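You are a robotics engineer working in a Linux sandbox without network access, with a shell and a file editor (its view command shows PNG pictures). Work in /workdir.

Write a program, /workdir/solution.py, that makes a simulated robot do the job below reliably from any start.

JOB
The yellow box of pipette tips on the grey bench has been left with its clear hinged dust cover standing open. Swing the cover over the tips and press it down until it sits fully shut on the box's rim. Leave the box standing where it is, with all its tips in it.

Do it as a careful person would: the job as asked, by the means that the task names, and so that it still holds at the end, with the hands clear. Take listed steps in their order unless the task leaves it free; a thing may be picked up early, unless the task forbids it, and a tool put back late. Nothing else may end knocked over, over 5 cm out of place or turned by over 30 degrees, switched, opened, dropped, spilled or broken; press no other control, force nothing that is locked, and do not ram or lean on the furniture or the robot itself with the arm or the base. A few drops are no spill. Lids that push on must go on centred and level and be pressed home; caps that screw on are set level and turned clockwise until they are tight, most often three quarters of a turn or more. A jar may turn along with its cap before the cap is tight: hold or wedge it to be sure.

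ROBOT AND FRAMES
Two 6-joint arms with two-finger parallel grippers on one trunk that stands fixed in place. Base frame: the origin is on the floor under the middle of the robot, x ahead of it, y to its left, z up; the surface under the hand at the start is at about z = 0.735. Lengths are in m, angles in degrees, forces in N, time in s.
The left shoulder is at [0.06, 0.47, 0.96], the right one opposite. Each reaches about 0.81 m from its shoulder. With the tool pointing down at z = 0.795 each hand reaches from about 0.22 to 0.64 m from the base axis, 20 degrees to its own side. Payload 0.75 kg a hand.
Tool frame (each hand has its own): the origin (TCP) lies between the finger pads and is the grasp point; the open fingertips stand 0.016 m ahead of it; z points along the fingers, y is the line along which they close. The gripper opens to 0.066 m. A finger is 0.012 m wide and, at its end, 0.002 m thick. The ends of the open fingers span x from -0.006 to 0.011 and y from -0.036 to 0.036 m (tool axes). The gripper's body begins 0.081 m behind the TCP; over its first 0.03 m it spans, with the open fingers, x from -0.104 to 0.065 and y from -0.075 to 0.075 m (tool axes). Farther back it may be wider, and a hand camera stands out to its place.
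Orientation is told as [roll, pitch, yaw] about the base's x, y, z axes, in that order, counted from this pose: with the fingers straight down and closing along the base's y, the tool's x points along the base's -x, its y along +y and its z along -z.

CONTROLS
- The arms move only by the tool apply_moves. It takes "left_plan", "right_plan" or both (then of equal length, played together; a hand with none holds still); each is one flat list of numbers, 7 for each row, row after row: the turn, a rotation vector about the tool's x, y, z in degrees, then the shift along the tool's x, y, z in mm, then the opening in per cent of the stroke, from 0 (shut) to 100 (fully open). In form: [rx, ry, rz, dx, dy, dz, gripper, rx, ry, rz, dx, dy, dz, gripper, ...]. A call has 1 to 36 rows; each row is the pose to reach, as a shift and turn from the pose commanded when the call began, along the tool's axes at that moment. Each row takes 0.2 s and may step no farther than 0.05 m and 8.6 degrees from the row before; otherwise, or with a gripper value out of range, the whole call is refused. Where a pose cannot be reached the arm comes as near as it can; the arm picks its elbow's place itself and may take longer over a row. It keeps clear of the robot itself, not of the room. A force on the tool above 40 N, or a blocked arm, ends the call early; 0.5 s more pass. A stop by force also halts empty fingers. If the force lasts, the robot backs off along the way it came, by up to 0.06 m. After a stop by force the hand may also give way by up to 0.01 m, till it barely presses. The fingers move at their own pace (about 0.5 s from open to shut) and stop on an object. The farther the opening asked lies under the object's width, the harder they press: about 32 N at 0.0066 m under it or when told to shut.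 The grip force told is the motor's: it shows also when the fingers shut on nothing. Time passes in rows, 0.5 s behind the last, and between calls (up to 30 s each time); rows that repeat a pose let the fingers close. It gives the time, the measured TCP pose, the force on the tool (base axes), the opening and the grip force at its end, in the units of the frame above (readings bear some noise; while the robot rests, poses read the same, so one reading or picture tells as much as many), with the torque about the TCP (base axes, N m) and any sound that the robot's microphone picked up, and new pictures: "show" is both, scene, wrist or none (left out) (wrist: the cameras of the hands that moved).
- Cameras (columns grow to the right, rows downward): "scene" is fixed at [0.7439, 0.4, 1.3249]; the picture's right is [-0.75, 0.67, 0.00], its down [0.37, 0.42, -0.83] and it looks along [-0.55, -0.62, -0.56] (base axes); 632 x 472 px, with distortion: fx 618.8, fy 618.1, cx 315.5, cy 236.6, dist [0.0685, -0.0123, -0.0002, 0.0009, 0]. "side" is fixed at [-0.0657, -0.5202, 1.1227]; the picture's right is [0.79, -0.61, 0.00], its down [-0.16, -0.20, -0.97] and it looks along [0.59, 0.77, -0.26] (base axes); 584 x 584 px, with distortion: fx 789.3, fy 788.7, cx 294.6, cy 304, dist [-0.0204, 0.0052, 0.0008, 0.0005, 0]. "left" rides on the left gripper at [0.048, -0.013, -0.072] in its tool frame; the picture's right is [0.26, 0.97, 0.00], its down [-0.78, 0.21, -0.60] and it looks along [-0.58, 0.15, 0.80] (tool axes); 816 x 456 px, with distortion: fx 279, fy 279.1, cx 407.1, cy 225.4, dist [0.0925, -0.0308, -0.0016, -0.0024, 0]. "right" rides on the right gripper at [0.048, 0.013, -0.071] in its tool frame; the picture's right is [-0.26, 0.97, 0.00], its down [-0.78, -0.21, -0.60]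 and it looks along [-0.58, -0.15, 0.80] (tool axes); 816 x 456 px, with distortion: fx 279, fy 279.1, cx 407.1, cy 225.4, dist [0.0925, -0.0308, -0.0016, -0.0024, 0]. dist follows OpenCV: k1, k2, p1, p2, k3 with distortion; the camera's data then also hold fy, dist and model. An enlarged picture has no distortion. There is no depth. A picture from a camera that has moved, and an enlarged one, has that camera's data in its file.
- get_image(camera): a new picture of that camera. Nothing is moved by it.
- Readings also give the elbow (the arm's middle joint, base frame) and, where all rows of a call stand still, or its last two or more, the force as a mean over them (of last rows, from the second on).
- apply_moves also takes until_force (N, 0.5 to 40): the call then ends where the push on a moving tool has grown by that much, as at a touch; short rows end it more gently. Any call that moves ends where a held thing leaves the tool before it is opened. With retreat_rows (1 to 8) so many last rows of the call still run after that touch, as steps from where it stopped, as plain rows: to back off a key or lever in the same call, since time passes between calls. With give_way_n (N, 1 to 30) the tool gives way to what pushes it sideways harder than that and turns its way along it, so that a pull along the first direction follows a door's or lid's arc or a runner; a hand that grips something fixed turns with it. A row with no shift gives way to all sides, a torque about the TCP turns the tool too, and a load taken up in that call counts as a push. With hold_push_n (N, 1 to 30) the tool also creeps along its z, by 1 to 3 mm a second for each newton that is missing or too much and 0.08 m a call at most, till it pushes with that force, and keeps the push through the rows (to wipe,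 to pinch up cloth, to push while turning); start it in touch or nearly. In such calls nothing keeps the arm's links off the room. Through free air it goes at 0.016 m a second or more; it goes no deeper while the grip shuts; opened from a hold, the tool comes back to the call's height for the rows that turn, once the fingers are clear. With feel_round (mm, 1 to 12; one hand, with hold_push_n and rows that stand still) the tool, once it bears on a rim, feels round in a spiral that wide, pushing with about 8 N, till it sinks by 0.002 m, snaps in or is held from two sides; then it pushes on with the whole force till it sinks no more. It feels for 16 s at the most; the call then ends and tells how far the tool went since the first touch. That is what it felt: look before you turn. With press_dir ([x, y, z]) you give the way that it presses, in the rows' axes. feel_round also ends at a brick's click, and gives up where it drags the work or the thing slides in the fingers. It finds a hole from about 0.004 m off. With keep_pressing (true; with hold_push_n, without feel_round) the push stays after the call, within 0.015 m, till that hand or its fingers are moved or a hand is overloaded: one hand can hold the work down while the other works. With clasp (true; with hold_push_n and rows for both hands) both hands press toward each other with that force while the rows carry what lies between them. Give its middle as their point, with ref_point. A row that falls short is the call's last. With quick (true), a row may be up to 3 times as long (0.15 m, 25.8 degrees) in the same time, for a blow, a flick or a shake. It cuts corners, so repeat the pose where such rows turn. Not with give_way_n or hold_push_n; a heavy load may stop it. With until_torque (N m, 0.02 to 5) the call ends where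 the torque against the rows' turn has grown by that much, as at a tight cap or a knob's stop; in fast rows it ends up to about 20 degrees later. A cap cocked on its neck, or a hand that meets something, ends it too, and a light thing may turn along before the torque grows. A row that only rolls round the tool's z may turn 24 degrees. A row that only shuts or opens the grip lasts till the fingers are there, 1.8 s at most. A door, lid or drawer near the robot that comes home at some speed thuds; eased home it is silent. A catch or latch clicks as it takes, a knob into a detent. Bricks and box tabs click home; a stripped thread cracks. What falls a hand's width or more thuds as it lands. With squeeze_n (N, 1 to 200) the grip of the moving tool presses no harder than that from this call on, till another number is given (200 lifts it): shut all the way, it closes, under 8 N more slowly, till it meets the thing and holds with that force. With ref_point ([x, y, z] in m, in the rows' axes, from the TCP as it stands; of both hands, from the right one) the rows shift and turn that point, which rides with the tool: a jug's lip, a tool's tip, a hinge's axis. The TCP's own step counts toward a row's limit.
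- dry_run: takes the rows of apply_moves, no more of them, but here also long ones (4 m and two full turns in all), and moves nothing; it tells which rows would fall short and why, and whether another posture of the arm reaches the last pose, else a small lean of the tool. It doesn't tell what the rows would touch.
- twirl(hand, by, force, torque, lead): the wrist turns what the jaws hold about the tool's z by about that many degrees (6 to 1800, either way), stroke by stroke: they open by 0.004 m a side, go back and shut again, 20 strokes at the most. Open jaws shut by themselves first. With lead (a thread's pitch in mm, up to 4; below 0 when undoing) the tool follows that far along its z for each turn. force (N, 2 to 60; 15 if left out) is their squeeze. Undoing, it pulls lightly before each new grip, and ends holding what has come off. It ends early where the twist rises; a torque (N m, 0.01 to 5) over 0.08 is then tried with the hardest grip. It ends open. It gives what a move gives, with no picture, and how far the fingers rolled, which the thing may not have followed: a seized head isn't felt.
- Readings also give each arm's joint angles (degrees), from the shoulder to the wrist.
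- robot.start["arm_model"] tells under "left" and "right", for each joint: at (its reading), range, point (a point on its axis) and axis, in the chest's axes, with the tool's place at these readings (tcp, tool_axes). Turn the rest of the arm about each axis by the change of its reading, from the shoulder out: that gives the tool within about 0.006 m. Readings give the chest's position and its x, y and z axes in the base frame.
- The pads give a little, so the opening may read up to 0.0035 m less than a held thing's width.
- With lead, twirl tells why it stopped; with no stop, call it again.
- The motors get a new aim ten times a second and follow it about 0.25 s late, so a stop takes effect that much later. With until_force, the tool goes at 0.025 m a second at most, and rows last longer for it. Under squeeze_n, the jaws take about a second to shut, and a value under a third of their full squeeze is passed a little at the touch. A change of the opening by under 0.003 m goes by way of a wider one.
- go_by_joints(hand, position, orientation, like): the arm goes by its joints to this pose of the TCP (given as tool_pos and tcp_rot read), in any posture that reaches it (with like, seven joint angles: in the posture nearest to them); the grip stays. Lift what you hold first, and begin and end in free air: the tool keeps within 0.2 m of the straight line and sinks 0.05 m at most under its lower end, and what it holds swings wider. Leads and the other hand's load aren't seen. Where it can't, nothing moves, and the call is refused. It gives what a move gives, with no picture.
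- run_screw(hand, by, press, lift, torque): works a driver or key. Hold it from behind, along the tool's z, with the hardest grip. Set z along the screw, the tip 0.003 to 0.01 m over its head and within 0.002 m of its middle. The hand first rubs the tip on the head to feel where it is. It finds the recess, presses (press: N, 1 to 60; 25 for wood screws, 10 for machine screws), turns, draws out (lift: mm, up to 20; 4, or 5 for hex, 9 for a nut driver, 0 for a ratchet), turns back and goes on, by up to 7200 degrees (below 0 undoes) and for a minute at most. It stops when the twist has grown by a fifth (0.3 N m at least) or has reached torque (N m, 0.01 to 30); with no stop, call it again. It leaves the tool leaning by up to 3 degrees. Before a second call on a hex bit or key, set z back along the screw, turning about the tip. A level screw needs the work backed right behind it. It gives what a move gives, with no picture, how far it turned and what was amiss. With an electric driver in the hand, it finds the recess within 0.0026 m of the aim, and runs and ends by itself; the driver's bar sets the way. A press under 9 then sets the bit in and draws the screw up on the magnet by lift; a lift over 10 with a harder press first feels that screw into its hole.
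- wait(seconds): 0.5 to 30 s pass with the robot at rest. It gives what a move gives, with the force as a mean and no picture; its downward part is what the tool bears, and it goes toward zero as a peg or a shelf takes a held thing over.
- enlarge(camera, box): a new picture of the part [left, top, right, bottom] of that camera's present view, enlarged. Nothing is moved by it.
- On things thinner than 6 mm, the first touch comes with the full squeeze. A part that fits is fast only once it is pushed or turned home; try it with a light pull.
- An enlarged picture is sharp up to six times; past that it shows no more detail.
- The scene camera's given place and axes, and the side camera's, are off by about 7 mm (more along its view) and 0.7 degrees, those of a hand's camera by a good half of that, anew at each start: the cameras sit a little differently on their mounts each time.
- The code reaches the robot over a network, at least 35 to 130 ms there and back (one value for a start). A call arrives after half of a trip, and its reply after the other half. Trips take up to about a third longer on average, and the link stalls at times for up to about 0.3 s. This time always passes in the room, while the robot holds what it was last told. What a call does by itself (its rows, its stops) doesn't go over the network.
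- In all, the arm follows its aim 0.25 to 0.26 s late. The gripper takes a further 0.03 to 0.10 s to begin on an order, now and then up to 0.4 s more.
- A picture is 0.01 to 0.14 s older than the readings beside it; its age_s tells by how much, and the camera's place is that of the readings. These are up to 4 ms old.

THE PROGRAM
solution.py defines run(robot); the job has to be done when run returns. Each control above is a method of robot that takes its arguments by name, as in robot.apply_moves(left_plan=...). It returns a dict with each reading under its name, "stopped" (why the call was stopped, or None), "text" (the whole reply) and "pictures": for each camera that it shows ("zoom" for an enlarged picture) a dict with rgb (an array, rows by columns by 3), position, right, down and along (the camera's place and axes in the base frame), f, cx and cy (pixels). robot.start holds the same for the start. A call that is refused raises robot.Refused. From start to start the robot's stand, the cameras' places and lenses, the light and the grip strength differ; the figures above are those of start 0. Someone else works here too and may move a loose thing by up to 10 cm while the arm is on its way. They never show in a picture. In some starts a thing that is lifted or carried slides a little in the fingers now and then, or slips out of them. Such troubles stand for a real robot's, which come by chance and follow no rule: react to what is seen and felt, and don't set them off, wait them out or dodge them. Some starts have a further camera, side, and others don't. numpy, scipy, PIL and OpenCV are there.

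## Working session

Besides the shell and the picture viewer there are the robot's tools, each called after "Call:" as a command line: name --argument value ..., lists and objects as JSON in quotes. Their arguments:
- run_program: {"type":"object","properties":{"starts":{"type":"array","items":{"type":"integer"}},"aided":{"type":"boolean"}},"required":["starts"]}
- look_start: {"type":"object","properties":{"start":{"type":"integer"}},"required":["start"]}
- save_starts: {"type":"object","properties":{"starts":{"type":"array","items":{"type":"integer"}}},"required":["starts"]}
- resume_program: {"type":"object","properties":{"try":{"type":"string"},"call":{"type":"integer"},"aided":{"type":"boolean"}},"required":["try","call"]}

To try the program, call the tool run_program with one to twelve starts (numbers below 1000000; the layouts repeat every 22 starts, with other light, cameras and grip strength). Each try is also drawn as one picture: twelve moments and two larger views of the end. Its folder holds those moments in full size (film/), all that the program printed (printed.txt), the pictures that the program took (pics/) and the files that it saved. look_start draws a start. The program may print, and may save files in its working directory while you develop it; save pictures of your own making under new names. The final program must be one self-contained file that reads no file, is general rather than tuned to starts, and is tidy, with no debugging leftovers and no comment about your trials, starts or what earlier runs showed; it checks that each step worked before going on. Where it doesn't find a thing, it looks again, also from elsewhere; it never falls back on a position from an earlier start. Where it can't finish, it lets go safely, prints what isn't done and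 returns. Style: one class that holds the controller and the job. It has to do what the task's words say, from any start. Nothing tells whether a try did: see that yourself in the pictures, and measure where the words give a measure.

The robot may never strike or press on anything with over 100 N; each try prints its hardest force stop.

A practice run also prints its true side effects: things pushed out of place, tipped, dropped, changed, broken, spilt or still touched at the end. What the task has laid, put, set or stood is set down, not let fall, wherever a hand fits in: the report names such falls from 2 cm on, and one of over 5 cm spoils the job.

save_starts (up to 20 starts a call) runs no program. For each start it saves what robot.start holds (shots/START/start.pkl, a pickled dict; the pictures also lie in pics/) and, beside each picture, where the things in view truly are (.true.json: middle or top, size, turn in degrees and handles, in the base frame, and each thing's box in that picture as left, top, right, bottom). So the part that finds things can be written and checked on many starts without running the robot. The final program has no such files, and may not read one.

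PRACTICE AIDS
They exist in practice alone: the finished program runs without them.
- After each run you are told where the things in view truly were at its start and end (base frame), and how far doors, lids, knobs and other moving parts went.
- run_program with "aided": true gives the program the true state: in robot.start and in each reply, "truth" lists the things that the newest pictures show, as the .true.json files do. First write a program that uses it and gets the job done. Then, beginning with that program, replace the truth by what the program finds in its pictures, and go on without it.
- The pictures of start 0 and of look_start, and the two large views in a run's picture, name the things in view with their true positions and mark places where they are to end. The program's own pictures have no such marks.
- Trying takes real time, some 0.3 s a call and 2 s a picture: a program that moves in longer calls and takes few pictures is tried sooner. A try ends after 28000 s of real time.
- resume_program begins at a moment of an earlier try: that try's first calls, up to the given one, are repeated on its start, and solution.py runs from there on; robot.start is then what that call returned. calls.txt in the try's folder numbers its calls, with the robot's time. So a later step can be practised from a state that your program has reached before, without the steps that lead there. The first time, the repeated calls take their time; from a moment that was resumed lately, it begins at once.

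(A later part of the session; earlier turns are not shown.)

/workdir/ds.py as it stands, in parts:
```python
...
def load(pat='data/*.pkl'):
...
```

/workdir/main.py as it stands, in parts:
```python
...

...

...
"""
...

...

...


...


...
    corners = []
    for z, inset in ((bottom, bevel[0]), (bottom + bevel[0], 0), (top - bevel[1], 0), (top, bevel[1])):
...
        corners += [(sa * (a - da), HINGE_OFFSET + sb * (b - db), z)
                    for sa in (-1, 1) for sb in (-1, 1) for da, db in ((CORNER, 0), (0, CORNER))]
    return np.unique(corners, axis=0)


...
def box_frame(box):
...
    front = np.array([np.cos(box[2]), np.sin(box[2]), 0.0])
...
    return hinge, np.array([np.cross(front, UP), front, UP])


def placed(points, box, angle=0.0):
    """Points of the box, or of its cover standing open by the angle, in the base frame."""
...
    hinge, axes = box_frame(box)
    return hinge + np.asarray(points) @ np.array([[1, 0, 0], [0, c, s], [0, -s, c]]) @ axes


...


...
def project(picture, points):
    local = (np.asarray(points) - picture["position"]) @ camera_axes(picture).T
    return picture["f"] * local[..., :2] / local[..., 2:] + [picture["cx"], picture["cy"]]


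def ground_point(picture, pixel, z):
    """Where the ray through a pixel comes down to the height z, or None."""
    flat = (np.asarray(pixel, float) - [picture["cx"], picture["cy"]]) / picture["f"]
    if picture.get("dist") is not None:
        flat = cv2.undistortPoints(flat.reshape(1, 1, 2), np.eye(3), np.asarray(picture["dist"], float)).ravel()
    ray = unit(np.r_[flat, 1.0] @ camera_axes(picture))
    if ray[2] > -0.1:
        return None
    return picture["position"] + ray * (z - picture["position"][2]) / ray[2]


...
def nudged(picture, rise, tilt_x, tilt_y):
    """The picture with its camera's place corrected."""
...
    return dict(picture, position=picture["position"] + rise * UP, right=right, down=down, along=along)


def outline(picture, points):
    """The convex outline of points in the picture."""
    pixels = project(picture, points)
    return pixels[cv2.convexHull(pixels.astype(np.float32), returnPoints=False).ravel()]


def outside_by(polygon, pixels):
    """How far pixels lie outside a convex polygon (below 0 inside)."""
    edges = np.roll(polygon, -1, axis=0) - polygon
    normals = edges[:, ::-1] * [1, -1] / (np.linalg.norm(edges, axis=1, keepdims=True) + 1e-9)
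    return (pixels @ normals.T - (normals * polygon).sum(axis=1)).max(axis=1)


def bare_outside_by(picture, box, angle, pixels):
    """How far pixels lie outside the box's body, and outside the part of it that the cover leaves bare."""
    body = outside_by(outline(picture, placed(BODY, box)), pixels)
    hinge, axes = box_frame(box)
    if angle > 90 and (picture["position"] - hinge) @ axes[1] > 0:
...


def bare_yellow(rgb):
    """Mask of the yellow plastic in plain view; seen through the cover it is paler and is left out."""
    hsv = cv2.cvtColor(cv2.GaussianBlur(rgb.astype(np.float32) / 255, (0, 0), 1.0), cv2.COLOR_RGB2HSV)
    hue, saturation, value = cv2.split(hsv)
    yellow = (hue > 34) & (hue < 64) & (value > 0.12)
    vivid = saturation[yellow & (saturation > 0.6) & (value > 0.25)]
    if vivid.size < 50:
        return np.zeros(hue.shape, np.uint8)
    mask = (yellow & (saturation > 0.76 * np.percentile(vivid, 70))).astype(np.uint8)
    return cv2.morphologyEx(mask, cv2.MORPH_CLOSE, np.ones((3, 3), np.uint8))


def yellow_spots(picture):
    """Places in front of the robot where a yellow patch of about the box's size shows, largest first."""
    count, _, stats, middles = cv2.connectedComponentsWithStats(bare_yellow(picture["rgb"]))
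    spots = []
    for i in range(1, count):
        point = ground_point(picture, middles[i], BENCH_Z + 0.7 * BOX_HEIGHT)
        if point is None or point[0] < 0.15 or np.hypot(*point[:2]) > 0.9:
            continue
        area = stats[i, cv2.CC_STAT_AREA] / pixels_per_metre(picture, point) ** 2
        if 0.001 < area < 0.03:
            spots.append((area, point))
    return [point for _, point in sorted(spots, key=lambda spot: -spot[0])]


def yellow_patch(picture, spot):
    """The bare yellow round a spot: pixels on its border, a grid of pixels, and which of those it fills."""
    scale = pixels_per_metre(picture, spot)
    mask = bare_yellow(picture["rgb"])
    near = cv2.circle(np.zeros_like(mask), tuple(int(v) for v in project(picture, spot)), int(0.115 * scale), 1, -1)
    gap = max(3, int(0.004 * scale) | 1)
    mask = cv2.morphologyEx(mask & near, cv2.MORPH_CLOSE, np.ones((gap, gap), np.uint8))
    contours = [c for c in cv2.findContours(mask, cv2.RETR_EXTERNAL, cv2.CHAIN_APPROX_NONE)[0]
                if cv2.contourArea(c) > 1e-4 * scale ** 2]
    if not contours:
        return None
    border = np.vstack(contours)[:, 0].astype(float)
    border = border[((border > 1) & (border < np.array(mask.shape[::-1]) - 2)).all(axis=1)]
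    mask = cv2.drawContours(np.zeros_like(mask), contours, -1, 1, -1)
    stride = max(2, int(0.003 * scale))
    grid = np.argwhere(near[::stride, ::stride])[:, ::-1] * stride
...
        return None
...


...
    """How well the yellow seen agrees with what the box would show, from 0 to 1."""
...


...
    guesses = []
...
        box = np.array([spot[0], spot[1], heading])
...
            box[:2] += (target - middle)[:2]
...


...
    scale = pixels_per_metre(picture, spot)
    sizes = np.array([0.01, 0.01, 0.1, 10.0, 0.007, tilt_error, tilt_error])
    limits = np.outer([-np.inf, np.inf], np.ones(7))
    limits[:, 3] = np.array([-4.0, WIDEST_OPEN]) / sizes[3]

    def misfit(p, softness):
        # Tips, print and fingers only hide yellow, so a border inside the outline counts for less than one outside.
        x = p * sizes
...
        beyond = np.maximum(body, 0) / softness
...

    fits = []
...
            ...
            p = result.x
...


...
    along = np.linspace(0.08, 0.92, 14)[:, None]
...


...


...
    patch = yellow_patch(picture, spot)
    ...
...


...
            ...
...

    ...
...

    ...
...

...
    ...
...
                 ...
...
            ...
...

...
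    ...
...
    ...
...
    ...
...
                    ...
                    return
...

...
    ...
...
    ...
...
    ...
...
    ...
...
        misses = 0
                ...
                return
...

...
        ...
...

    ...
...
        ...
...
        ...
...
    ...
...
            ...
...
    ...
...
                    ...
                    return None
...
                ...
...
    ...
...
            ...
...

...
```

Call:
run_program --starts '[0]' --aided true

```text
start 0: the program ran to its end; ended at 4 s after 4 calls; force stops 0; side effects: none; picture: runs/009_start0/film.png
truly, at the start (base frame, m): yellow tip box lid middle [0.507, -0.069, 0.819], turned to 110.5 degrees (shut 0.0, open 125.0); medium pipette tip middle [0.412, -0.043, 0.767], turned -135.0 degrees; medium pipette tip middle [0.418, -0.049, 0.767], turned -135.0 degrees; medium pipette tip middle [0.405, -0.037, 0.767], turned -135.0 degrees; medium pipette tip middle [0.424, -0.056, 0.767], turned -135.0 degrees; medium pipette tip middle [0.399, -0.03, 0.767], turned -135.0 degrees; medium pipette tip middle [0.431, -0.062, 0.767], turned -135.0 degrees; medium pipette tip middle [0.437, -0.069, 0.767], turned -135.0 degrees; medium pipette tip middle [0.443, -0.075, 0.767], turned -135.0 degrees; pipette tip box middle [0.456, -0.018, 0.758], turned -135.0 degrees
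truly, at the end (base frame, m): yellow tip box lid middle [0.507, -0.069, 0.819], turned to 110.5 degrees (shut 0.0, open 125.0); medium pipette tip middle [0.405, -0.037, 0.767], turned -135.0 degrees; medium pipette tip middle [0.412, -0.043, 0.767], turned -135.0 degrees; medium pipette tip middle [0.399, -0.03, 0.767], turned -135.0 degrees; medium pipette tip middle [0.418, -0.049, 0.767], turned -135.0 degrees; medium pipette tip middle [0.424, -0.056, 0.767], turned -135.0 degrees; medium pipette tip middle [0.431, -0.062, 0.767], turned -135.0 degrees; medium pipette tip middle [0.437, -0.069, 0.767], turned -135.0 degrees; medium pipette tip middle [0.443, -0.075, 0.767], turned -135.0 degrees; pipette tip box middle [0.456, -0.018, 0.758], turned -135.0 degrees
truly, parts that move: yellow tip box lid turns from 0 (shut) to 125 (open) degrees: 110.5 at the start, 110.5 to 110.5 on the way, 110.5 at the end
None [0.33, -0.129, 1.0234] [-0.6, 0.5, 0.0] [] ['stopped', 'text', 'time_s', 'truth', 'pictures', 'arm_model'] ['scene', 'right', 'left', 'side']
{'stopped': None, 'text': 'right hand would fall short: row 4, 5, 6, 7, 8, 9, 10 (row 4: the arm is stretched; short by 0.007 m and 0.0 degrees; no clear posture reaches the last pose from here)', 'right hand would fall short': 'row 4, 5, 6, 7, 8, 9, 10 (row 4: the arm is stretched; short by 0.007 m and 0.0 degrees; no clear posture reaches the last pose from here)', 'truth': [{'name': 'yellow tip box lid', 'centre': [0.507, -0.069, 0.819], 'handles': [[0.511, -0.073, 0.867]], 'moves': 'turns', 'axis': [0.71, 0.71, 0.0], 'pivot': [0.487, -0.049, 0.781], 'now': 110.5, 'shut_open': [0.0, 125.0]}, {'name': 'medium pipette tip', 'centre': [0.412, -0.043, 0.767], 'size': [0.008, 0.008, 0.05], 'yaw': -135.0, 'tilt':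 0, 'foot_top_z': [0.742, 0.792]}, {'name': 'medium pipette tip', 'centre': [0.418, -0.049, 0.767], 'size': [0.008, 0.008, 0.05], 'yaw': -135.0, 'tilt': 0, 'foot_top_z': [0.742, 0.792]}, {'name': 'medium pipette tip', 'centre': [0.405, -0.037, 0.767], 'size': [0.008, 0.008, 0.05], 'yaw': -135.0, 'tilt': 0, 'foot_top_z': [0.742, 0.792]}, {'name': 'medium pipette tip', 'centre': [0.424, -0.056, 0.767], 'size': [0.008, 0.008, 0.05], 'yaw': -135.0, 'tilt': 0, 'foot_top_z': [0.742, 0.792]}, {'name': 'medium pipette tip', 'centre': [0.399, -0.03, 0.767], 'size': [0.008, 0.008, 0.05], 'yaw': -135.0, 'tilt': 0, 'foot_top_z': [0.742, 0.792]}, {'name': 'medium pipette tip', 'centre': [0.431, -0.062, 0.767], 'size': [0.008, 0.008, 0.05], 'yaw': -135.0, 'tilt': 0, 'foot_top_z': [0.742, 0.792]}, {'name': 'medium pipette tip', 'centre': [0.437, -0.069, 0.767], 'size': [0.008, 0.008, 0.05], 'yaw': -135.0, 'tilt': 0, 'foot_top_z': [0.742, 0.792]}, {'name': 'medium pipette tip', 'centre': [0.443, -0.075, 0.767], 'size': [0.008, 0.008, 0.05], 'yaw': -135.0, 'tilt': 0, 'foot_top_z': [0.742, 0.792]}, {'name': 'pipette tip box', 'centre': [0.456, -0.018, 0.758], 'size': [0.122, 0.086, 0.046], 'yaw': -135.0, 'tilt': 0, 'foot_top_z': [0.735, 0.781]}], 'pictures': {}}
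None [0.4818, -0.128, 1.0248] [-0.3, 0.3, -0.2] [] ['stopped', 'text', 'time_s', 'truth', 'pictures'] []
None [0.4818, -0.1281, 1.0252] [-0.3, 0.3, -0.2] [] ['stopped', 'text', 'time_s', 'truth', 'pictures'] []
None [0.3244, -0.1249, 1.0179] [-1.4, 1.1, -0.1] [] ['stopped', 'text', 'time_s', 'truth', 'pictures'] []
```

```bash
cd /workdir; cat > solution.py <<'E'
"""Shut the hinged dust cover of the yellow pipette tip box.

One hand posts its camera in front of the box and watches. The other swings the cover over with its shut fingers
and presses it down onto the rim. The box's place and the cover's angle come from fitting a model of both to the
pictures, anew before and after each stroke.

A box is (x, y, heading of its front in radians). Points on it are (along the hinge, to the front, up), counted from
the hinge's middle. Lengths are in metres, other angles in degrees.
"""
import itertools
from collections import namedtuple

import cv2
import numpy as np
from scipy.ndimage import map_coordinates
from scipy.optimize import least_squares
from scipy.spatial.transform import Rotation

UP = np.array([0.0, 0.0, 1.0])
BENCH_Z = 0.735

# The box
BOX_LENGTH, BOX_WIDTH, BOX_HEIGHT = 0.122, 0.086, 0.046
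RIM_Z = BENCH_Z + BOX_HEIGHT
COVER_HEIGHT = 0.0185
HINGE_OFFSET = 0.044
CORNER = 0.003
WIDEST_OPEN = 125.0
ANGLES = np.arange(0.0, WIDEST_OPEN + 1, 1.5)

# The robot
HANDS = {"left": 1, "right": -1}
FINGERS_DOWN = np.diag([-1.0, 1.0, -1.0])
FINGERTIP = 0.016                   # ahead of the TCP
WRIST = 0.2                         # behind the TCP
REACH = 0.565                       # of the wrist from the shoulder, with the elbow still bent
LAG_RISING, LAG_SINKING = 0.013, 0.008
MOST_ROWS, ROW_TURN = 36, 8.0

# Looking
FIXED_TILT_ERROR, HAND_TILT_ERROR = 0.7, 4.0
LEAST_OVERLAP = 0.85
LOOKOUTS = ((0.30, 0.28, 1.03), (0.38, 0.14, 1.03), (0.33, 0.50, 1.03))     # left hand; mirrored for the right
POST_BEARINGS = (25, 45, 5, 65, -20, 85, 105)                               # from the box's front
POST_DISTANCE, POST_ELEVATION = 0.27, 35.0
POST_SQUINT = 14.0                  # puts the box beyond the fingertips in the picture

# The job
CLEAR_Z = RIM_Z + 0.15              # fingertips pass over the open cover
PRESS_BELOW = 60.0
SHUT_BELOW = 1.0
MOST_ROUNDS, MOST_PRESSES = 10, 4

Sighting = namedtuple("Sighting", "box angle score")
Fit = namedtuple("Fit", "box angle view overlap cost")
Patch = namedtuple("Patch", "border grid filled")


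class Setback(Exception):
    """A step did not go as planned."""


# ---------------------------------------------------------------- geometry

def unit(v):
    return v / np.linalg.norm(v)


def cos_sin(angle):
    return np.cos(np.radians(angle)), np.sin(np.radians(angle))


def apart(a, b):
    """The distance between two places, seen from above."""
    return np.linalg.norm(a[:2] - b[:2])


def overhead(point):
    return np.array([point[0], point[1], max(point[2], CLEAR_Z)])


def block(bottom, top, bevel):
    """Corners of a round-edged block with the box's footprint; bevel is that of its bottom and top."""
    corners = []
    for z, inset in ((bottom, bevel[0]), (bottom + bevel[0], 0), (top - bevel[1], 0), (top, bevel[1])):
        a, b = BOX_LENGTH / 2 - inset, BOX_WIDTH / 2 - inset
        corners += [(sa * (a - da), HINGE_OFFSET + sb * (b - db), z)
                    for sa in (-1, 1) for sb in (-1, 1) for da, db in ((CORNER, 0), (0, CORNER))]
    return np.unique(corners, axis=0)


BODY = block(-BOX_HEIGHT, 0.0, (0.001, 0.001))
COVER = block(0.001, COVER_HEIGHT, (0.0, 0.001))


def box_frame(box):
    """The hinge's middle and the box's axes (as rows) in the base frame."""
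    front = np.array([np.cos(box[2]), np.sin(box[2]), 0.0])
    hinge = np.array([box[0], box[1], RIM_Z]) - HINGE_OFFSET * front
    return hinge, np.array([np.cross(front, UP), front, UP])


def placed(points, box, angle=0.0):
    """Points of the box, or of its cover standing open by the angle, in the base frame."""
    c, s = cos_sin(angle)
    hinge, axes = box_frame(box)
    return hinge + np.asarray(points) @ np.array([[1, 0, 0], [0, c, s], [0, -s, c]]) @ axes


def leaning_axes(box, way, lean, skew, roll):
    """Tool axes that lean along the hinge (way is 1 or -1), skewed toward the front and rolled."""
    along, front, _ = box_frame(box)[1]
    (cos_lean, sin_lean), (cos_skew, sin_skew) = cos_sin(lean), cos_sin(skew)
    z = sin_lean * (cos_skew * way * along + sin_skew * front) - cos_lean * UP
    y = unit(np.cross(UP, z))
    return np.c_[np.cross(y, z), y, z] @ Rotation.from_euler("z", way * roll, degrees=True).as_matrix()


# ---------------------------------------------------------------- vision

def camera_axes(picture):
    return np.array([picture["right"], picture["down"], picture["along"]])


def project(picture, points):
    local = (np.asarray(points) - picture["position"]) @ camera_axes(picture).T
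    return picture["f"] * local[..., :2] / local[..., 2:] + [picture["cx"], picture["cy"]]


def ground_point(picture, pixel, z):
    """Where the ray through a pixel comes down to the height z, or None."""
    flat = (np.asarray(pixel, float) - [picture["cx"], picture["cy"]]) / picture["f"]
    if picture.get("dist") is not None:
        flat = cv2.undistortPoints(flat.reshape(1, 1, 2), np.eye(3), np.asarray(picture["dist"], float)).ravel()
    ray = unit(np.r_[flat, 1.0] @ camera_axes(picture))
    if ray[2] > -0.1:
        return None
    return picture["position"] + ray * (z - picture["position"][2]) / ray[2]


def pixels_per_metre(picture, point):
    return picture["f"] / max((point - picture["position"]) @ picture["along"], 0.03)


def nudged(picture, rise, tilt_x, tilt_y):
    """The picture with its camera's place corrected."""
    turn = Rotation.from_rotvec([tilt_x, tilt_y, 0], degrees=True).as_matrix()
    right, down, along = camera_axes(picture) @ turn.T
    return dict(picture, position=picture["position"] + rise * UP, right=right, down=down, along=along)


def outline(picture, points):
    """The convex outline of points in the picture."""
    pixels = project(picture, points)
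    return pixels[cv2.convexHull(pixels.astype(np.float32), returnPoints=False).ravel()]


def outside_by(polygon, pixels):
    """How far pixels lie outside a convex polygon (below 0 inside)."""
    edges = np.roll(polygon, -1, axis=0) - polygon
    normals = edges[:, ::-1] * [1, -1] / (np.linalg.norm(edges, axis=1, keepdims=True) + 1e-9)
    return (pixels @ normals.T - (normals * polygon).sum(axis=1)).max(axis=1)


def bare_outside_by(picture, box, angle, pixels):
    """How far pixels lie outside the box's body, and outside the part of it that the cover leaves bare."""
    body = outside_by(outline(picture, placed(BODY, box)), pixels)
    hinge, axes = box_frame(box)
    if angle > 90 and (picture["position"] - hinge) @ axes[1] > 0:
        return np.array([body, body])
    return np.array([body, np.maximum(body, -outside_by(outline(picture, placed(COVER, box, angle)), pixels))])


def bare_yellow(rgb):
    """Mask of the yellow plastic in plain view; seen through the cover it is paler and is left out."""
    hsv = cv2.cvtColor(cv2.GaussianBlur(rgb.astype(np.float32) / 255, (0, 0), 1.0), cv2.COLOR_RGB2HSV)
    hue, saturation, value = cv2.split(hsv)
    yellow = (hue > 34) & (hue < 64) & (value > 0.12)
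    vivid = saturation[yellow & (saturation > 0.6) & (value > 0.25)]
    if vivid.size < 50:
        return np.zeros(hue.shape, np.uint8)
    mask = (yellow & (saturation > 0.76 * np.percentile(vivid, 70))).astype(np.uint8)
    return cv2.morphologyEx(mask, cv2.MORPH_CLOSE, np.ones((3, 3), np.uint8))


def yellow_spots(picture):
    """Places in front of the robot where a yellow patch of about the box's size shows, largest first."""
    count, _, stats, middles = cv2.connectedComponentsWithStats(bare_yellow(picture["rgb"]))
    spots = []
    for i in range(1, count):
        point = ground_point(picture, middles[i], BENCH_Z + 0.7 * BOX_HEIGHT)
        if point is None or point[0] < 0.15 or np.hypot(*point[:2]) > 0.9:
            continue
        area = stats[i, cv2.CC_STAT_AREA] / pixels_per_metre(picture, point) ** 2
        if 0.001 < area < 0.03:
            spots.append((area, point))
    return [point for _, point in sorted(spots, key=lambda spot: -spot[0])]


def yellow_patch(picture, spot):
    """The bare yellow round a spot: pixels on its border, a grid of pixels, and which of those it fills."""
    scale = pixels_per_metre(picture, spot)
    mask = bare_yellow(picture["rgb"])
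    near = cv2.circle(np.zeros_like(mask), tuple(int(v) for v in project(picture, spot)), int(0.115 * scale), 1, -1)
    gap = max(3, int(0.004 * scale) | 1)
    mask = cv2.morphologyEx(mask & near, cv2.MORPH_CLOSE, np.ones((gap, gap), np.uint8))
    contours = [c for c in cv2.findContours(mask, cv2.RETR_EXTERNAL, cv2.CHAIN_APPROX_NONE)[0]
                if cv2.contourArea(c) > 1e-4 * scale ** 2]
    if not contours:
        return None
    border = np.vstack(contours)[:, 0].astype(float)
    border = border[((border > 1) & (border < np.array(mask.shape[::-1]) - 2)).all(axis=1)]
    mask = cv2.drawContours(np.zeros_like(mask), contours, -1, 1, -1)
    stride = max(2, int(0.003 * scale))
    grid = np.argwhere(near[::stride, ::stride])[:, ::-1] * stride
    filled = mask[grid[:, 1], grid[:, 0]] > 0
    if len(border) < 60 or not filled.any():
        return None
    return Patch(border[np.linspace(0, len(border) - 1, 200).astype(int)], grid, filled)


def overlap(picture, box, angle, patch):
    """How well the yellow seen agrees with what the box would show, from 0 to 1."""
    body, bare = bare_outside_by(picture, box, angle, patch.grid) < 0
    shows_through = (patch.filled & body & ~bare).sum()
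    return (bare & patch.filled).sum() / max((bare | patch.filled).sum() - 0.6 * shows_through, 1)


def first_guesses(picture, spot, patch, headings):
    """Boxes and cover angles whose bare yellow would be centred on the patch, the likeliest first."""
    target = ground_point(picture, patch.grid[patch.filled].mean(axis=0), spot[2])
    guesses = []
    for heading, angle in itertools.product(headings, (2.0, 20.0, 110.0)):
        box = np.array([spot[0], spot[1], heading])
        bare = bare_outside_by(picture, box, angle, patch.grid)[1] < 0
        middle = ground_point(picture, patch.grid[bare].mean(axis=0), spot[2]) if bare.any() else None
        if middle is not None and target is not None:
            box[:2] += (target - middle)[:2]
            guesses.append((box, angle))
    return sorted(guesses, key=lambda guess: -overlap(picture, *guess, patch))


def fit_box(picture, spot, patch, tilt_error, headings):
    """Fit the box, its cover and the camera's errors to the patch; None if they do not explain it."""
    scale = pixels_per_metre(picture, spot)
    sizes = np.array([0.01, 0.01, 0.1, 10.0, 0.007, tilt_error, tilt_error])
    limits = np.outer([-np.inf, np.inf], np.ones(7))
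    limits[:, 3] = np.array([-4.0, WIDEST_OPEN]) / sizes[3]

    def misfit(p, softness):
        # Tips, print and fingers only hide yellow, so a border inside the outline counts for less than one outside.
        x = p * sizes
        body, bare = (bare_outside_by(nudged(picture, *x[4:]), x[:3], x[3], patch.border) + 0.5) / scale
        beyond = np.maximum(body, 0) / softness
        return np.r_[np.tanh(bare / softness), 2 * beyond / (1 + beyond) ** 0.6, 1.5 * p[4:]]

    fits = []
    for box, angle in first_guesses(picture, spot, patch, headings)[:6]:
        p = np.r_[box, angle, 0, 0, 0] / sizes
        for softness in (0.005, 0.0012):
            result = least_squares(misfit, p, args=(softness,), bounds=limits, max_nfev=25, ftol=1e-3)
            p = result.x
        x = p * sizes
        view = nudged(picture, *x[4:])
        fits.append(Fit(x[:3], x[3], view, overlap(view, x[:3], x[3], patch), result.cost))
    best = min(fits, key=lambda fit: fit.cost + 300 * (1 - fit.overlap), default=None)
    return best if best and best.overlap >= LEAST_OVERLAP else None


def edge_support(grey, corners, body, scale):
    """How clearly the picture shows an edge along an outline, where that lies off the box's body."""
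    along = np.linspace(0.08, 0.92, 14)[:, None]
    across = np.arange(-3, 3.1, 0.5)[:, None, None] * 0.001 * scale
    support = 0.0
    for a, b in zip(corners, np.roll(corners, -1, axis=0)):
        length = np.linalg.norm(b - a) / scale
        if length < 0.008:
            continue
        pixels = a + along * (b - a)
        pixels = pixels[(outside_by(body, pixels) > 0.004 * scale)
                        & ((pixels > 0) & (pixels < grey.shape[::-1])).all(axis=1)]
        if len(pixels) < 4:
            continue
        strip = pixels + across * unit((b - a)[::-1] * [1, -1])
        strip = map_coordinates(grey, [strip[..., 1], strip[..., 0]], order=1, mode="nearest")
        step = np.abs(np.median(strip[3:] - strip[:-3], axis=1))
        step = (step * np.hanning(len(step) + 4)[2:-2]).max()
        support += length * len(pixels) / len(along) / 0.3 * (np.tanh(step / 0.05) - 0.3)
    return support


def find_cover(fit, patch, expected):
    """Choose the hinge's side and the cover's angle that best explain the picture, favouring the expected box."""
    view = fit.view
    scale = pixels_per_metre(view, box_frame(fit.box)[0])
    grey = cv2.GaussianBlur(view["rgb"].astype(np.float32).mean(axis=2), (0, 0), max(1.0, 0.0005 * scale))
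    grey = np.log(grey + 20)
    body = outline(view, placed(BODY, fit.box))
    choices = []
    for box, angle in itertools.product((fit.box, fit.box + [0, 0, np.pi]), ANGLES):
        score = edge_support(grey, outline(view, placed(COVER, box, angle)), body, scale)
        score += 3 * overlap(view, box, angle, patch)
        if expected is not None:
            score += 0.25 * np.cos(box[2] - expected[2])
        choices.append(Sighting(box, angle, score))
    return max(choices, key=lambda choice: choice.score)


def measure(picture, spot, tilt_error, expected):
    """The box at a spot of the picture and its cover's angle, or None."""
    patch = yellow_patch(picture, spot)
    if patch is None:
        return None
    fit = None if expected is None else fit_box(picture, spot, patch, tilt_error, [expected[2]])
    fit = fit or fit_box(picture, spot, patch, tilt_error, np.radians(np.arange(0, 360, 15)))
    if fit is None:
        return None
    seen = find_cover(fit, patch, expected)
    if seen.angle < 10:
        # Nearly shut, the yellow left bare under the cover's lip is a finer measure than the cover's own edges.
        fit = fit_box(picture, spot, patch, tilt_error, [seen.box[2]])
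        return fit and Sighting(fit.box, fit.angle, seen.score)
    return seen


# ---------------------------------------------------------------- controller and job

class CoverCloser:
    def __init__(self, robot):
        self.robot = robot
        self.reply = start = robot.start
        self.aim = {hand: self.pose(hand) for hand in HANDS}
        self.opening = {hand: 100 for hand in HANDS}
        self.fixed_cameras = [camera for camera in start["pictures"] if camera not in HANDS]
        self.shoulder, self.mount = {}, {}
        for hand, (position, axes) in self.aim.items():
            picture = start["pictures"][hand]
            self.shoulder[hand] = np.add(start["chest position"], start["arm_model"][hand]["point"][1])
            self.mount[hand] = axes.T @ (picture["position"] - position), axes.T @ camera_axes(picture).T
        self.box = self.angle = None
        self.worker = self.watcher = self.way = None
        self.posted_for = self.correction = None
        self.swings = self.presses = 0

    # ---- moving

    def pose(self, hand):
        """The TCP's measured place and the tool's axes (as columns)."""
        turn = Rotation.from_euler("xyz", self.reply[f"{hand}_tcp_rot"], degrees=True)
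        return np.array(self.reply[f"{hand}_tool_pos"]), turn.as_matrix() @ FINGERS_DOWN

    def tip(self, hand):
        position, axes = self.pose(hand)
        return position + FINGERTIP * axes[:, 2]

    def aimed_tip(self, hand):
        position, axes = self.aim[hand]
        return position + FINGERTIP * axes[:, 2]

    def stretch(self, hand, tips, axes):
        """The wrist's greatest distance from the shoulder with the fingertips at these points."""
        wrists = np.array(tips) - (FINGERTIP + WRIST) * axes[:, 2]
        return np.linalg.norm(wrists - self.shoulder[hand], axis=1).max()

    def move(self, hand, tips, axes=None, step=0.03):
        """Lead the fingertips through the points, by at most a step a row, while the tool turns to the axes."""
        start, start_axes = self.aim[hand]
        axes = start_axes if axes is None else axes
        turn = Rotation.from_matrix(start_axes.T @ axes).as_rotvec(degrees=True)
        places = [start]
        for tip in tips:
            goal = tip - FINGERTIP * axes[:, 2]
            count = max(np.linalg.norm(goal - places[-1]) / step, np.linalg.norm(turn) / ROW_TURN / len(tips), 1)
            places += list(np.linspace(places[-1], goal, int(np.ceil(count)) + 1)[1:])
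        turns = Rotation.from_rotvec(np.linspace(0 * turn, turn, len(places)), degrees=True).as_matrix()
        poses = list(zip(places, start_axes @ turns))[1:]
        for first in range(0, len(poses), MOST_ROWS):
            self.play(hand, poses[first:first + MOST_ROWS])

    def play(self, hand, poses):
        origin, frame = self.aim[hand]
        rows = [[*Rotation.from_matrix(frame.T @ axes).as_rotvec(degrees=True),
                 *(frame.T @ (place - origin) * 1000), self.opening[hand]] for place, axes in poses]
        self.reply = self.robot.apply_moves(**{f"{hand}_plan": np.ravel(rows).tolist()})
        self.aim[hand] = poses[-1]
        if self.reply["stopped"]:
            self.aim[hand] = self.pose(hand)
            raise Setback(f"the {hand} hand was stopped: {self.reply['stopped']}")

    def travel(self, hand, tips, axes=None):
        """Move through free air; tell whether the hand got there."""
        self.move(hand, tips, axes)
        if np.linalg.norm(self.tip(hand) - tips[-1]) < 0.03:
            return True
        self.aim[hand] = self.pose(hand)
        return False

    def lift(self, hand):
        """Take the hand straight up, clear of the box."""
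        if self.tip(hand)[2] < CLEAR_Z - 0.02:
            self.travel(hand, [overhead(self.aimed_tip(hand))])

    def send_to_lookout(self, hand, lookout):
        self.lift(hand)
        self.opening[hand] = 100
        self.travel(hand, [np.multiply(lookout, [1, HANDS[hand], 1])], FINGERS_DOWN)

    # ---- looking

    def sight(self, camera):
        """The box and its cover as a camera sees them now, or None."""
        picture = self.robot.get_image(camera=camera)["pictures"][camera]
        size = np.array(picture["rgb"].shape[1::-1])
        for spot in yellow_spots(picture)[:3]:
            middle = project(picture, spot + 0.025 * UP)
            half = 0.135 * pixels_per_metre(picture, spot)
            frame = np.clip([middle - half, middle + half], 0, size).astype(int)
            if (frame[1] - frame[0]).min() < 20:
                continue
            zoom = self.robot.enlarge(camera=camera, box=frame.ravel().tolist())["pictures"]["zoom"]
            seen = measure(zoom, spot, HAND_TILT_ERROR if camera in HANDS else FIXED_TILT_ERROR, self.box)
            if seen:
                return seen
        return None

    def find_box(self):
        """Find the box with whichever camera shows it, moving the hands to other lookouts if none does."""
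        self.posted_for = None
        for lookout in (None, *LOOKOUTS):
            if lookout:
                for hand in HANDS:
                    self.send_to_lookout(hand, lookout)
            for cameras in (self.fixed_cameras, HANDS):
                sightings = [seen for seen in map(self.sight, cameras) if seen]
                if sightings:
                    self.box, self.angle, _ = max(sightings, key=lambda seen: seen.score)
                    return
        raise Setback("no camera shows the box")

    def assign_hands(self):
        """The hand that gets behind the cover with the least stretch works; the other watches."""
        behind = [overhead(placed([0, 0.065, 0.066], self.box, 110))]
        self.worker, self.way = min(
            itertools.product(HANDS, (1, -1)),
            key=lambda choice: self.stretch(choice[0], behind, leaning_axes(self.box, choice[1], 46, 30, 0)))
        self.watcher = "left" if self.worker == "right" else "right"

    def post_pose(self, bearing):
        """Fingertips and axes that aim the watcher's camera at the box from a bearing, fingers uppermost."""
        along, front, _ = box_frame(self.box)[1]
        cos_bearing, sin_bearing = cos_sin(bearing)
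        cos_up, sin_up = cos_sin(POST_ELEVATION)
        gaze = -(cos_up * (cos_bearing * front + sin_bearing * self.way * along) + sin_up * UP)
        right = unit(np.cross(UP, gaze))
        optical = Rotation.from_rotvec(-POST_SQUINT * right, degrees=True).apply(gaze)
        camera_place, camera_frame = self.mount[self.watcher]
        axes = np.c_[right, np.cross(optical, right), optical] @ camera_frame.T
        camera = np.r_[self.box[:2], RIM_Z] - POST_DISTANCE * gaze
        return camera + axes @ ([0, 0, FINGERTIP] - camera_place), axes

    def post_watcher(self, attempt):
        """Bring the watcher's camera in front of the box, from another bearing at each attempt."""
        for hand in HANDS:
            self.lift(hand)
        self.assign_hands()
        posts = [self.post_pose(bearing) for bearing in POST_BEARINGS]
        posts.sort(key=lambda post: max(self.stretch(self.watcher, [post[0]], post[1]), REACH))
        tip, axes = posts[attempt]
        if apart(self.tip(self.worker), tip) < 0.2:
            self.send_to_lookout(self.worker, LOOKOUTS[0])
        self.opening[self.watcher] = 100
        self.travel(self.watcher, [overhead(tip), tip], axes)
        self.posted_for, self.correction = self.box, None

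    def cross_check(self, seen):
        """The shift that averages the watcher's sighting with those of the fixed cameras that bear it out."""
        gaps = [(other.box - seen.box) * [1, 1, 0] for other in map(self.sight, self.fixed_cameras)
                if other and apart(other.box, seen.box) < 0.035]
        return sum(gaps, np.zeros(3)) / (len(gaps) + 1.5)

    def look(self):
        """Bring the box's place and the cover's angle up to date; find the box and post the watcher as needed."""
        misses = 0
        for _ in range(5):
            if self.box is None:
                self.find_box()
            if self.posted_for is None:
                self.post_watcher(attempt=max(misses - 1, 0))
            seen = self.sight(self.watcher)
            if seen is None:
                misses += 1
                self.find_box()
            elif apart(seen.box, self.posted_for) > 0.045 or np.cos(seen.box[2] - self.posted_for[2]) < 0.9:
                self.box, self.posted_for = seen.box, None
            else:
                if self.correction is None:
                    self.correction = self.cross_check(seen)
                self.box, self.angle = seen.box + self.correction, seen.angle
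                return
        raise Setback("the hand's camera gets no clear view of the box")

    def confirm_unmoved(self):
        seen = self.sight(self.watcher)
        if seen is None or apart(seen.box + self.correction, self.box) > 0.012:
            raise Setback("the box is no longer where it was seen")

    # ---- the job

    def approach(self, tips, lean, skew, roll):
        """Bring the worker's shut fingers over the first point, leaning more if it needs that to reach them all."""
        hover = overhead(tips[0])
        options = [(lean + more, skew - less) for less in (0, 10, 20) for more in (0, 6, 12, 18, 24)]
        axes = min((leaning_axes(self.box, self.way, *option, roll) for option in options),
                   key=lambda axes: max(self.stretch(self.worker, [hover, *tips], axes), REACH))
        self.opening[self.worker] = 0
        if not self.travel(self.worker, [hover], axes):
            raise Setback("the hand does not reach the cover")
        self.confirm_unmoved()

    def swing(self):
        """Go down behind the cover and carry it over, the fingers' slanted back against its top edge."""
        def point(angle, out, off, lag):
            return placed([0.012 * self.way, out, off], self.box, angle) + lag * UP

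        last = max(35 - 12 * self.swings, 10)
        behind = point(self.angle, 0.065, 0.066, -0.012)
        arc = [point(self.angle, 0.067, 0.04, LAG_RISING)]
        arc += [point(angle, np.interp(angle, [40, 70], [0.065, 0.07]), 0.026,
                      np.interp(angle, [42, 70], [-LAG_SINKING, LAG_RISING]))
                for angle in np.linspace(self.angle, last, 9)]
        away = point(last + 10, 0.065, 0.07, LAG_RISING)

        self.approach([behind, *arc], lean=46, skew=30, roll=0)
        if not self.travel(self.worker, [behind]):
            raise Setback("the hand does not get down behind the cover")
        self.confirm_unmoved()
        self.swings += 1
        self.move(self.worker, arc, step=0.007)
        self.travel(self.worker, [away, overhead(away)])

    def press(self):
        """Follow the cover down with the fingertips, then press straight down till it gives no more."""
        def point(angle, out, off):
            return placed([0, out, off], self.box, angle) - LAG_SINKING * UP

        out = 0.063 if self.presses % 2 == 0 else 0.053
        first = max(self.angle, 20)
        arc = [point(first, out, 0.05)] + [point(angle, out, 0.026) for angle in np.linspace(first, 20, 4)]
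        arc.append(arc[-1] + 0.008 * box_frame(self.box)[1][1])

        self.approach(arc, lean=40, skew=20, roll=90)
        self.move(self.worker, arc, step=0.008)
        pushes = 3 + self.presses
        self.presses += 1
        heights = [self.tip(self.worker)[2]]
        while len(heights) <= pushes or heights[-1 - pushes] - heights[-1] > 0.0035:
            if heights[-1] < RIM_Z - 0.003:
                raise Setback("the fingers missed the cover")
            self.move(self.worker, [self.aimed_tip(self.worker) - 0.004 * UP], step=0.001)
            heights.append(self.tip(self.worker)[2])
        self.move(self.worker, [self.aimed_tip(self.worker) + 0.04 * UP], step=0.005)
        self.lift(self.worker)

    def shut_cover(self):
        """Look and act in turns till the pressed cover is seen shut. Returns what is amiss, or None."""
        amiss, pressed = "it was not reached", False
        for _ in range(MOST_ROUNDS):
            try:
                self.look()
                if pressed and self.angle < SHUT_BELOW:
                    return None
                amiss = f"it was last seen open by {self.angle:.0f} degrees"
                if self.presses == MOST_PRESSES:
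                    break
                if self.angle > PRESS_BELOW:
                    self.swing()
                else:
                    self.press()
                    pressed = True
            except Setback as setback:
                amiss = str(setback)
                print(f"Setback: {amiss}.")
                if self.worker:
                    self.lift(self.worker)
        return amiss

    def run(self):
        try:
            amiss = self.shut_cover()
        except (Setback, self.robot.Refused) as trouble:
            amiss = str(trouble)
        for hand in HANDS:
            try:
                self.lift(hand)
            except (Setback, self.robot.Refused) as trouble:
                print(f"The {hand} hand could not be lifted clear: {trouble}.")
        print(f"Not done: the cover is not known to be shut; {amiss}." if amiss else "The cover is pressed shut.")


def run(robot):
    CoverCloser(robot).run()
E
cp solution.py main.py
cat > t.py <<'E'
import pickle,numpy as np,time
from main import *
from ds import load
from multiprocessing import Pool
def one(d):
    if d['cam']!='left' and d['tag']!='start': return None
    sp=yellow_spots(d['full']); T=np.r_[d['box']['centre'][:2],np.radians(d['box']['yaw']-90)]
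    if not sp or not d['zoom']: return d['name']+' nospot'
    t=time.time(); s=measure(d['zoom'],sp[0],4. if d['cam']=='left' else .7,T+[0,0,.04] if d['cam']=='left' else None)
    if not s: return d['name']+' none'
    return f"{d['name'].split()[0]}{d['cam'][:2]} {d['lid']['now']:.1f}>{s.angle:.1f} e{apart(s.box,T)*1000:.0f} y{np.degrees(np.angle(np.exp(1j*(s.box[2]-T[2])))):.0f} {time.time()-t:.1f}s"
if __name__=='__main__':
    with Pool(2) as P: print(' | '.join(x for x in P.imap(one,load()) if x))
    class Rb: start=pickle.load(open('shots/0/start.pkl','rb'))
    c=CoverCloser(Rb); c.box=np.array([.456,-.018,np.radians(135)]); c.assign_hands(); print(c.worker,c.way,c.shoulder)
    tip,ax=c.post_pose(25); print(tip,ax[:,2],(ax@c.mount['left'][1]).T)
E
export OMP_NUM_THREADS=1 OPENBLAS_NUM_THREADS=1; python3 t.py
```

```text
1:0sc 110.5>106.5 e13 y1 1.5s | 1:1si 110.5>109.5 e2 y-0 1.9s | 1:2le 110.5>106.5 e7 y-3 1.0s | 1:5le 110.5>108.0 e7 y-3 1.0s | 1:8le 51.1>52.5 e7 y-3 1.0s | 1:11le 4.7>4.6 e6 y-3 1.4s | 1:14le 4.7>4.7 e6 y-3 1.3s | 1:17le -0.0>-0.4 e6 y-3 1.5s | 11:0sc 110.5>109.5 e22 y-0 1.6s | 11:1si 110.5>111.0 e14 y0 1.8s | 11:2le 110.5>105.0 e11 y0 1.1s | 11:5le 110.5>108.0 e15 y0 1.0s | 11:8le 25.2>24.0 e15 y1 1.0s | 11:11le 2.8>3.1 e16 y0 1.3s | 11:14le 2.8>2.9 e15 y0 1.3s | 11:17le -0.0>-0.2 e15 y0 1.3s | 14:0sc 110.5>109.5 e10 y-0 1.5s | 14:1si 110.5>111.0 e10 y0 1.7s | 14:2le 110.5>106.5 e16 y-4 1.1s | 14:5le 110.5>106.5 e17 y-3 1.0s | 14:8le 50.7>49.5 e17 y-4 0.9s | 14:11le 8.7>7.9 e16 y-4 1.4s | 14:14le -0.0>-1.2 e16 y-4 1.4s | 14:17le -0.0>-1.2 e16 y-4 1.4s | 2:0sc 110.5>111.0 e13 y0 1.7s | 2:1si 110.5>103.5 e22 y-1 1.8s | 2:2le 110.5>105.0 e7 y2 1.0s | 2:5le 110.5>106.5 e7 y2 1.1s | 2:8le 39.1>39.0 e8 y2 1.0s | 2:11le 9.9>9.6 e7 y2 1.3s | 2:14le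 -0.0>-0.7 e8 y2 1.4s | 2:17le -0.0>-0.6 e8 y2 1.5s | 20:0sc 110.5>109.5 e9 y0 1.9s | 20:1si 110.5>106.5 e16 y-1 1.6s | 20:2le 110.5>106.5 e13 y-1 0.9s | 20:5le 110.5>106.5 e12 y-1 0.9s | 20:8le 23.3>22.5 e12 y-1 0.9s | 20:11le 5.4>4.7 e12 y-1 1.2s | 20:14le -0.0>-0.8 e13 y-1 1.3s | 20:17le -0.0>-0.8 e13 y-1 1.3s | 3:0sc 110.5>109.5 e7 y0 1.6s | 3:1si 110.5>112.5 e11 y-0 1.6s | 3:2le 110.5>106.5 e11 y1 1.1s | 3:5le 110.5>106.5 e11 y1 0.9s | 3:8le 34.7>34.5 e10 y1 0.9s | 3:11le 9.5>9.4 e11 y1 1.2s | 3:14le 3.4>3.4 e12 y1 1.0s | 3:17le -0.0>-0.4 e11 y0 1.2s | 4:0sc 110.5>109.5 e8 y-0 1.5s | 4:1 side start 110 none | 4:2le 110.5>106.5 e8 y-0 0.9s | 4:5le 110.5>106.5 e9 y-0 1.1s | 4:8le 41.1>40.5 e8 y-0 1.1s | 4:11le 13.7>12.0 e8 y-0 1.0s | 4:14le 0.0>-0.5 e9 y-0 1.4s | 4:17le -0.0>-0.6 e10 y-0 1.3s | 5:0sc 110.5>109.5 e14 y0 1.7s | 5:1si 110.5>111.0 e3 y-1 1.8s | 5:2le 110.5>106.5 e7 y2 1.0s | 5:5le 110.5>106.5 e8 y3 1.0s | 5:8le 32.5>31.5 e7 y2 1.1s | 5:11le 9.1>8.6 e6 y3 1.4s | 5:14le 0.5>-0.3 e7 y2 1.4s | 5:17le -0.0>-0.8 e7 y2 1.5s | 6:0sc 110.5>109.5 e7 y-1 1.7s | 6:1si 110.5>111.0 e10 y0 1.6s | 6:2le 110.5>106.5 e18 y-2 1.2s | 6:5le 110.5>106.5 e18 y-2 1.2s | 6:8le 48.2>48.0 e19 y-2 1.0s | 6:11le 8.9>8.7 e20 y-2 1.5s | 6:14le 2.9>2.5 e19 y-2 1.5s | 6:17le -0.0>-0.6 e19 y-2 1.4s | 7:0sc 110.5>109.5 e4 y-0 1.8s | 7:1si 110.5>111.0 e6 y-0 1.9s | 7:2le 110.5>106.5 e14 y5 1.4s | 7:5le 110.5>106.5 e14 y5 1.1s | 7:8le 43.8>43.5 e15 y5 1.0s | 7:11le 10.2>9.7 e14 y5 1.4s | 7:14le 0.5>-0.3 e15 y5 1.3s | 7:17le -0.0>-0.9 e15 y5 1.4s | 8:0sc 110.5>109.5 e11 y-0 1.7s | 8:1 side start 110 none | 8:2le 110.5>106.5 e4 y1 1.0s | 8:5le 110.5>106.5 e4 y1 1.0s | 8:8le 40.6>40.5 e3 y1 1.0s | 8:11le 4.4>4.4 e4 y1 1.2s | 8:14le -0.0>-0.3 e5 y1 1.2s | 8:17le -0.0>-0.3 e6 y1 1.4s | 9:0sc 110.5>108.0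 e15 y-0 1.4s | 9:1si 110.5>111.0 e11 y0 1.9s | 9:2le 110.5>106.5 e7 y2 1.2s | 9:5le 110.5>106.5 e4 y2 1.0s | 9:8le 36.1>36.0 e4 y2 1.1s | 9:11le 5.8>5.2 e4 y2 1.3s | 9:14le 1.3>0.7 e5 y2 1.3s | 9:17le -0.0>-0.9 e6 y1 1.3s
right 1 {'left': array([0.0599, 0.4698, 0.96  ]), 'right': array([ 0.0599, -0.4702,  0.96  ])}
[0.41114537 0.10512199 0.88803881] [ 0.1816977  -0.50142196 -0.84583424] [[ 9.39740440e-01  3.41945513e-01 -8.29853093e-05]
 [ 1.22561673e-01 -3.36871328e-01  9.33634993e-01]
 [ 3.19376150e-01 -8.77155739e-01 -3.58248014e-01]]
```

```bash
cd /workdir; cat > logtail.py <<'E'


import pickle
class Logged(CoverCloser):
    def __init__(s, robot):
        super().__init__(robot); s.lines=[]; s.brief=[]
    def play(s, hand, poses):
        try: super().play(hand, poses)
        finally:
            l=s.reply
            s.lines.append(f"{l['time_s']} {hand[0]} aim {np.round(s.aimed_tip(hand),3)} err {np.round((s.tip(hand)-s.aimed_tip(hand))*1000)} F {l[hand+'_ft_force']} q {np.round(l[hand+'_joint angles'])} {l['stopped']} {[x for x in l['text'].split(chr(10)) if 'heard' in x]}")
    def sight(s, camera):
        r=super().sight(camera)
        s.lines.append(f"  sight {camera} "+(f"{np.round(r.box[:2],3)} {np.degrees(r.box[2]):.0f} angle {r.angle:.1f} score {r.score:.2f}" if r else 'None'))
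        if r is None: s.brief.append(camera+':None')
        return r
    def look(s):
        super().look(); s.brief.append(f"look {np.round(s.box[:2],3)} {s.angle:.1f}"); s.lines.append(s.brief[-1])
    def post_watcher(s, attempt):
        s.brief.append(f'post{attempt}'); super().post_watcher(attempt)
def run(robot):
    c=Logged(robot)
    try: c.run()
    finally:
        print(' | '.join(c.brief)); open('log.txt','w').write('\n'.join(c.lines))
E
cat main.py logtail.py > solution.py
```

```text
(no output)
```

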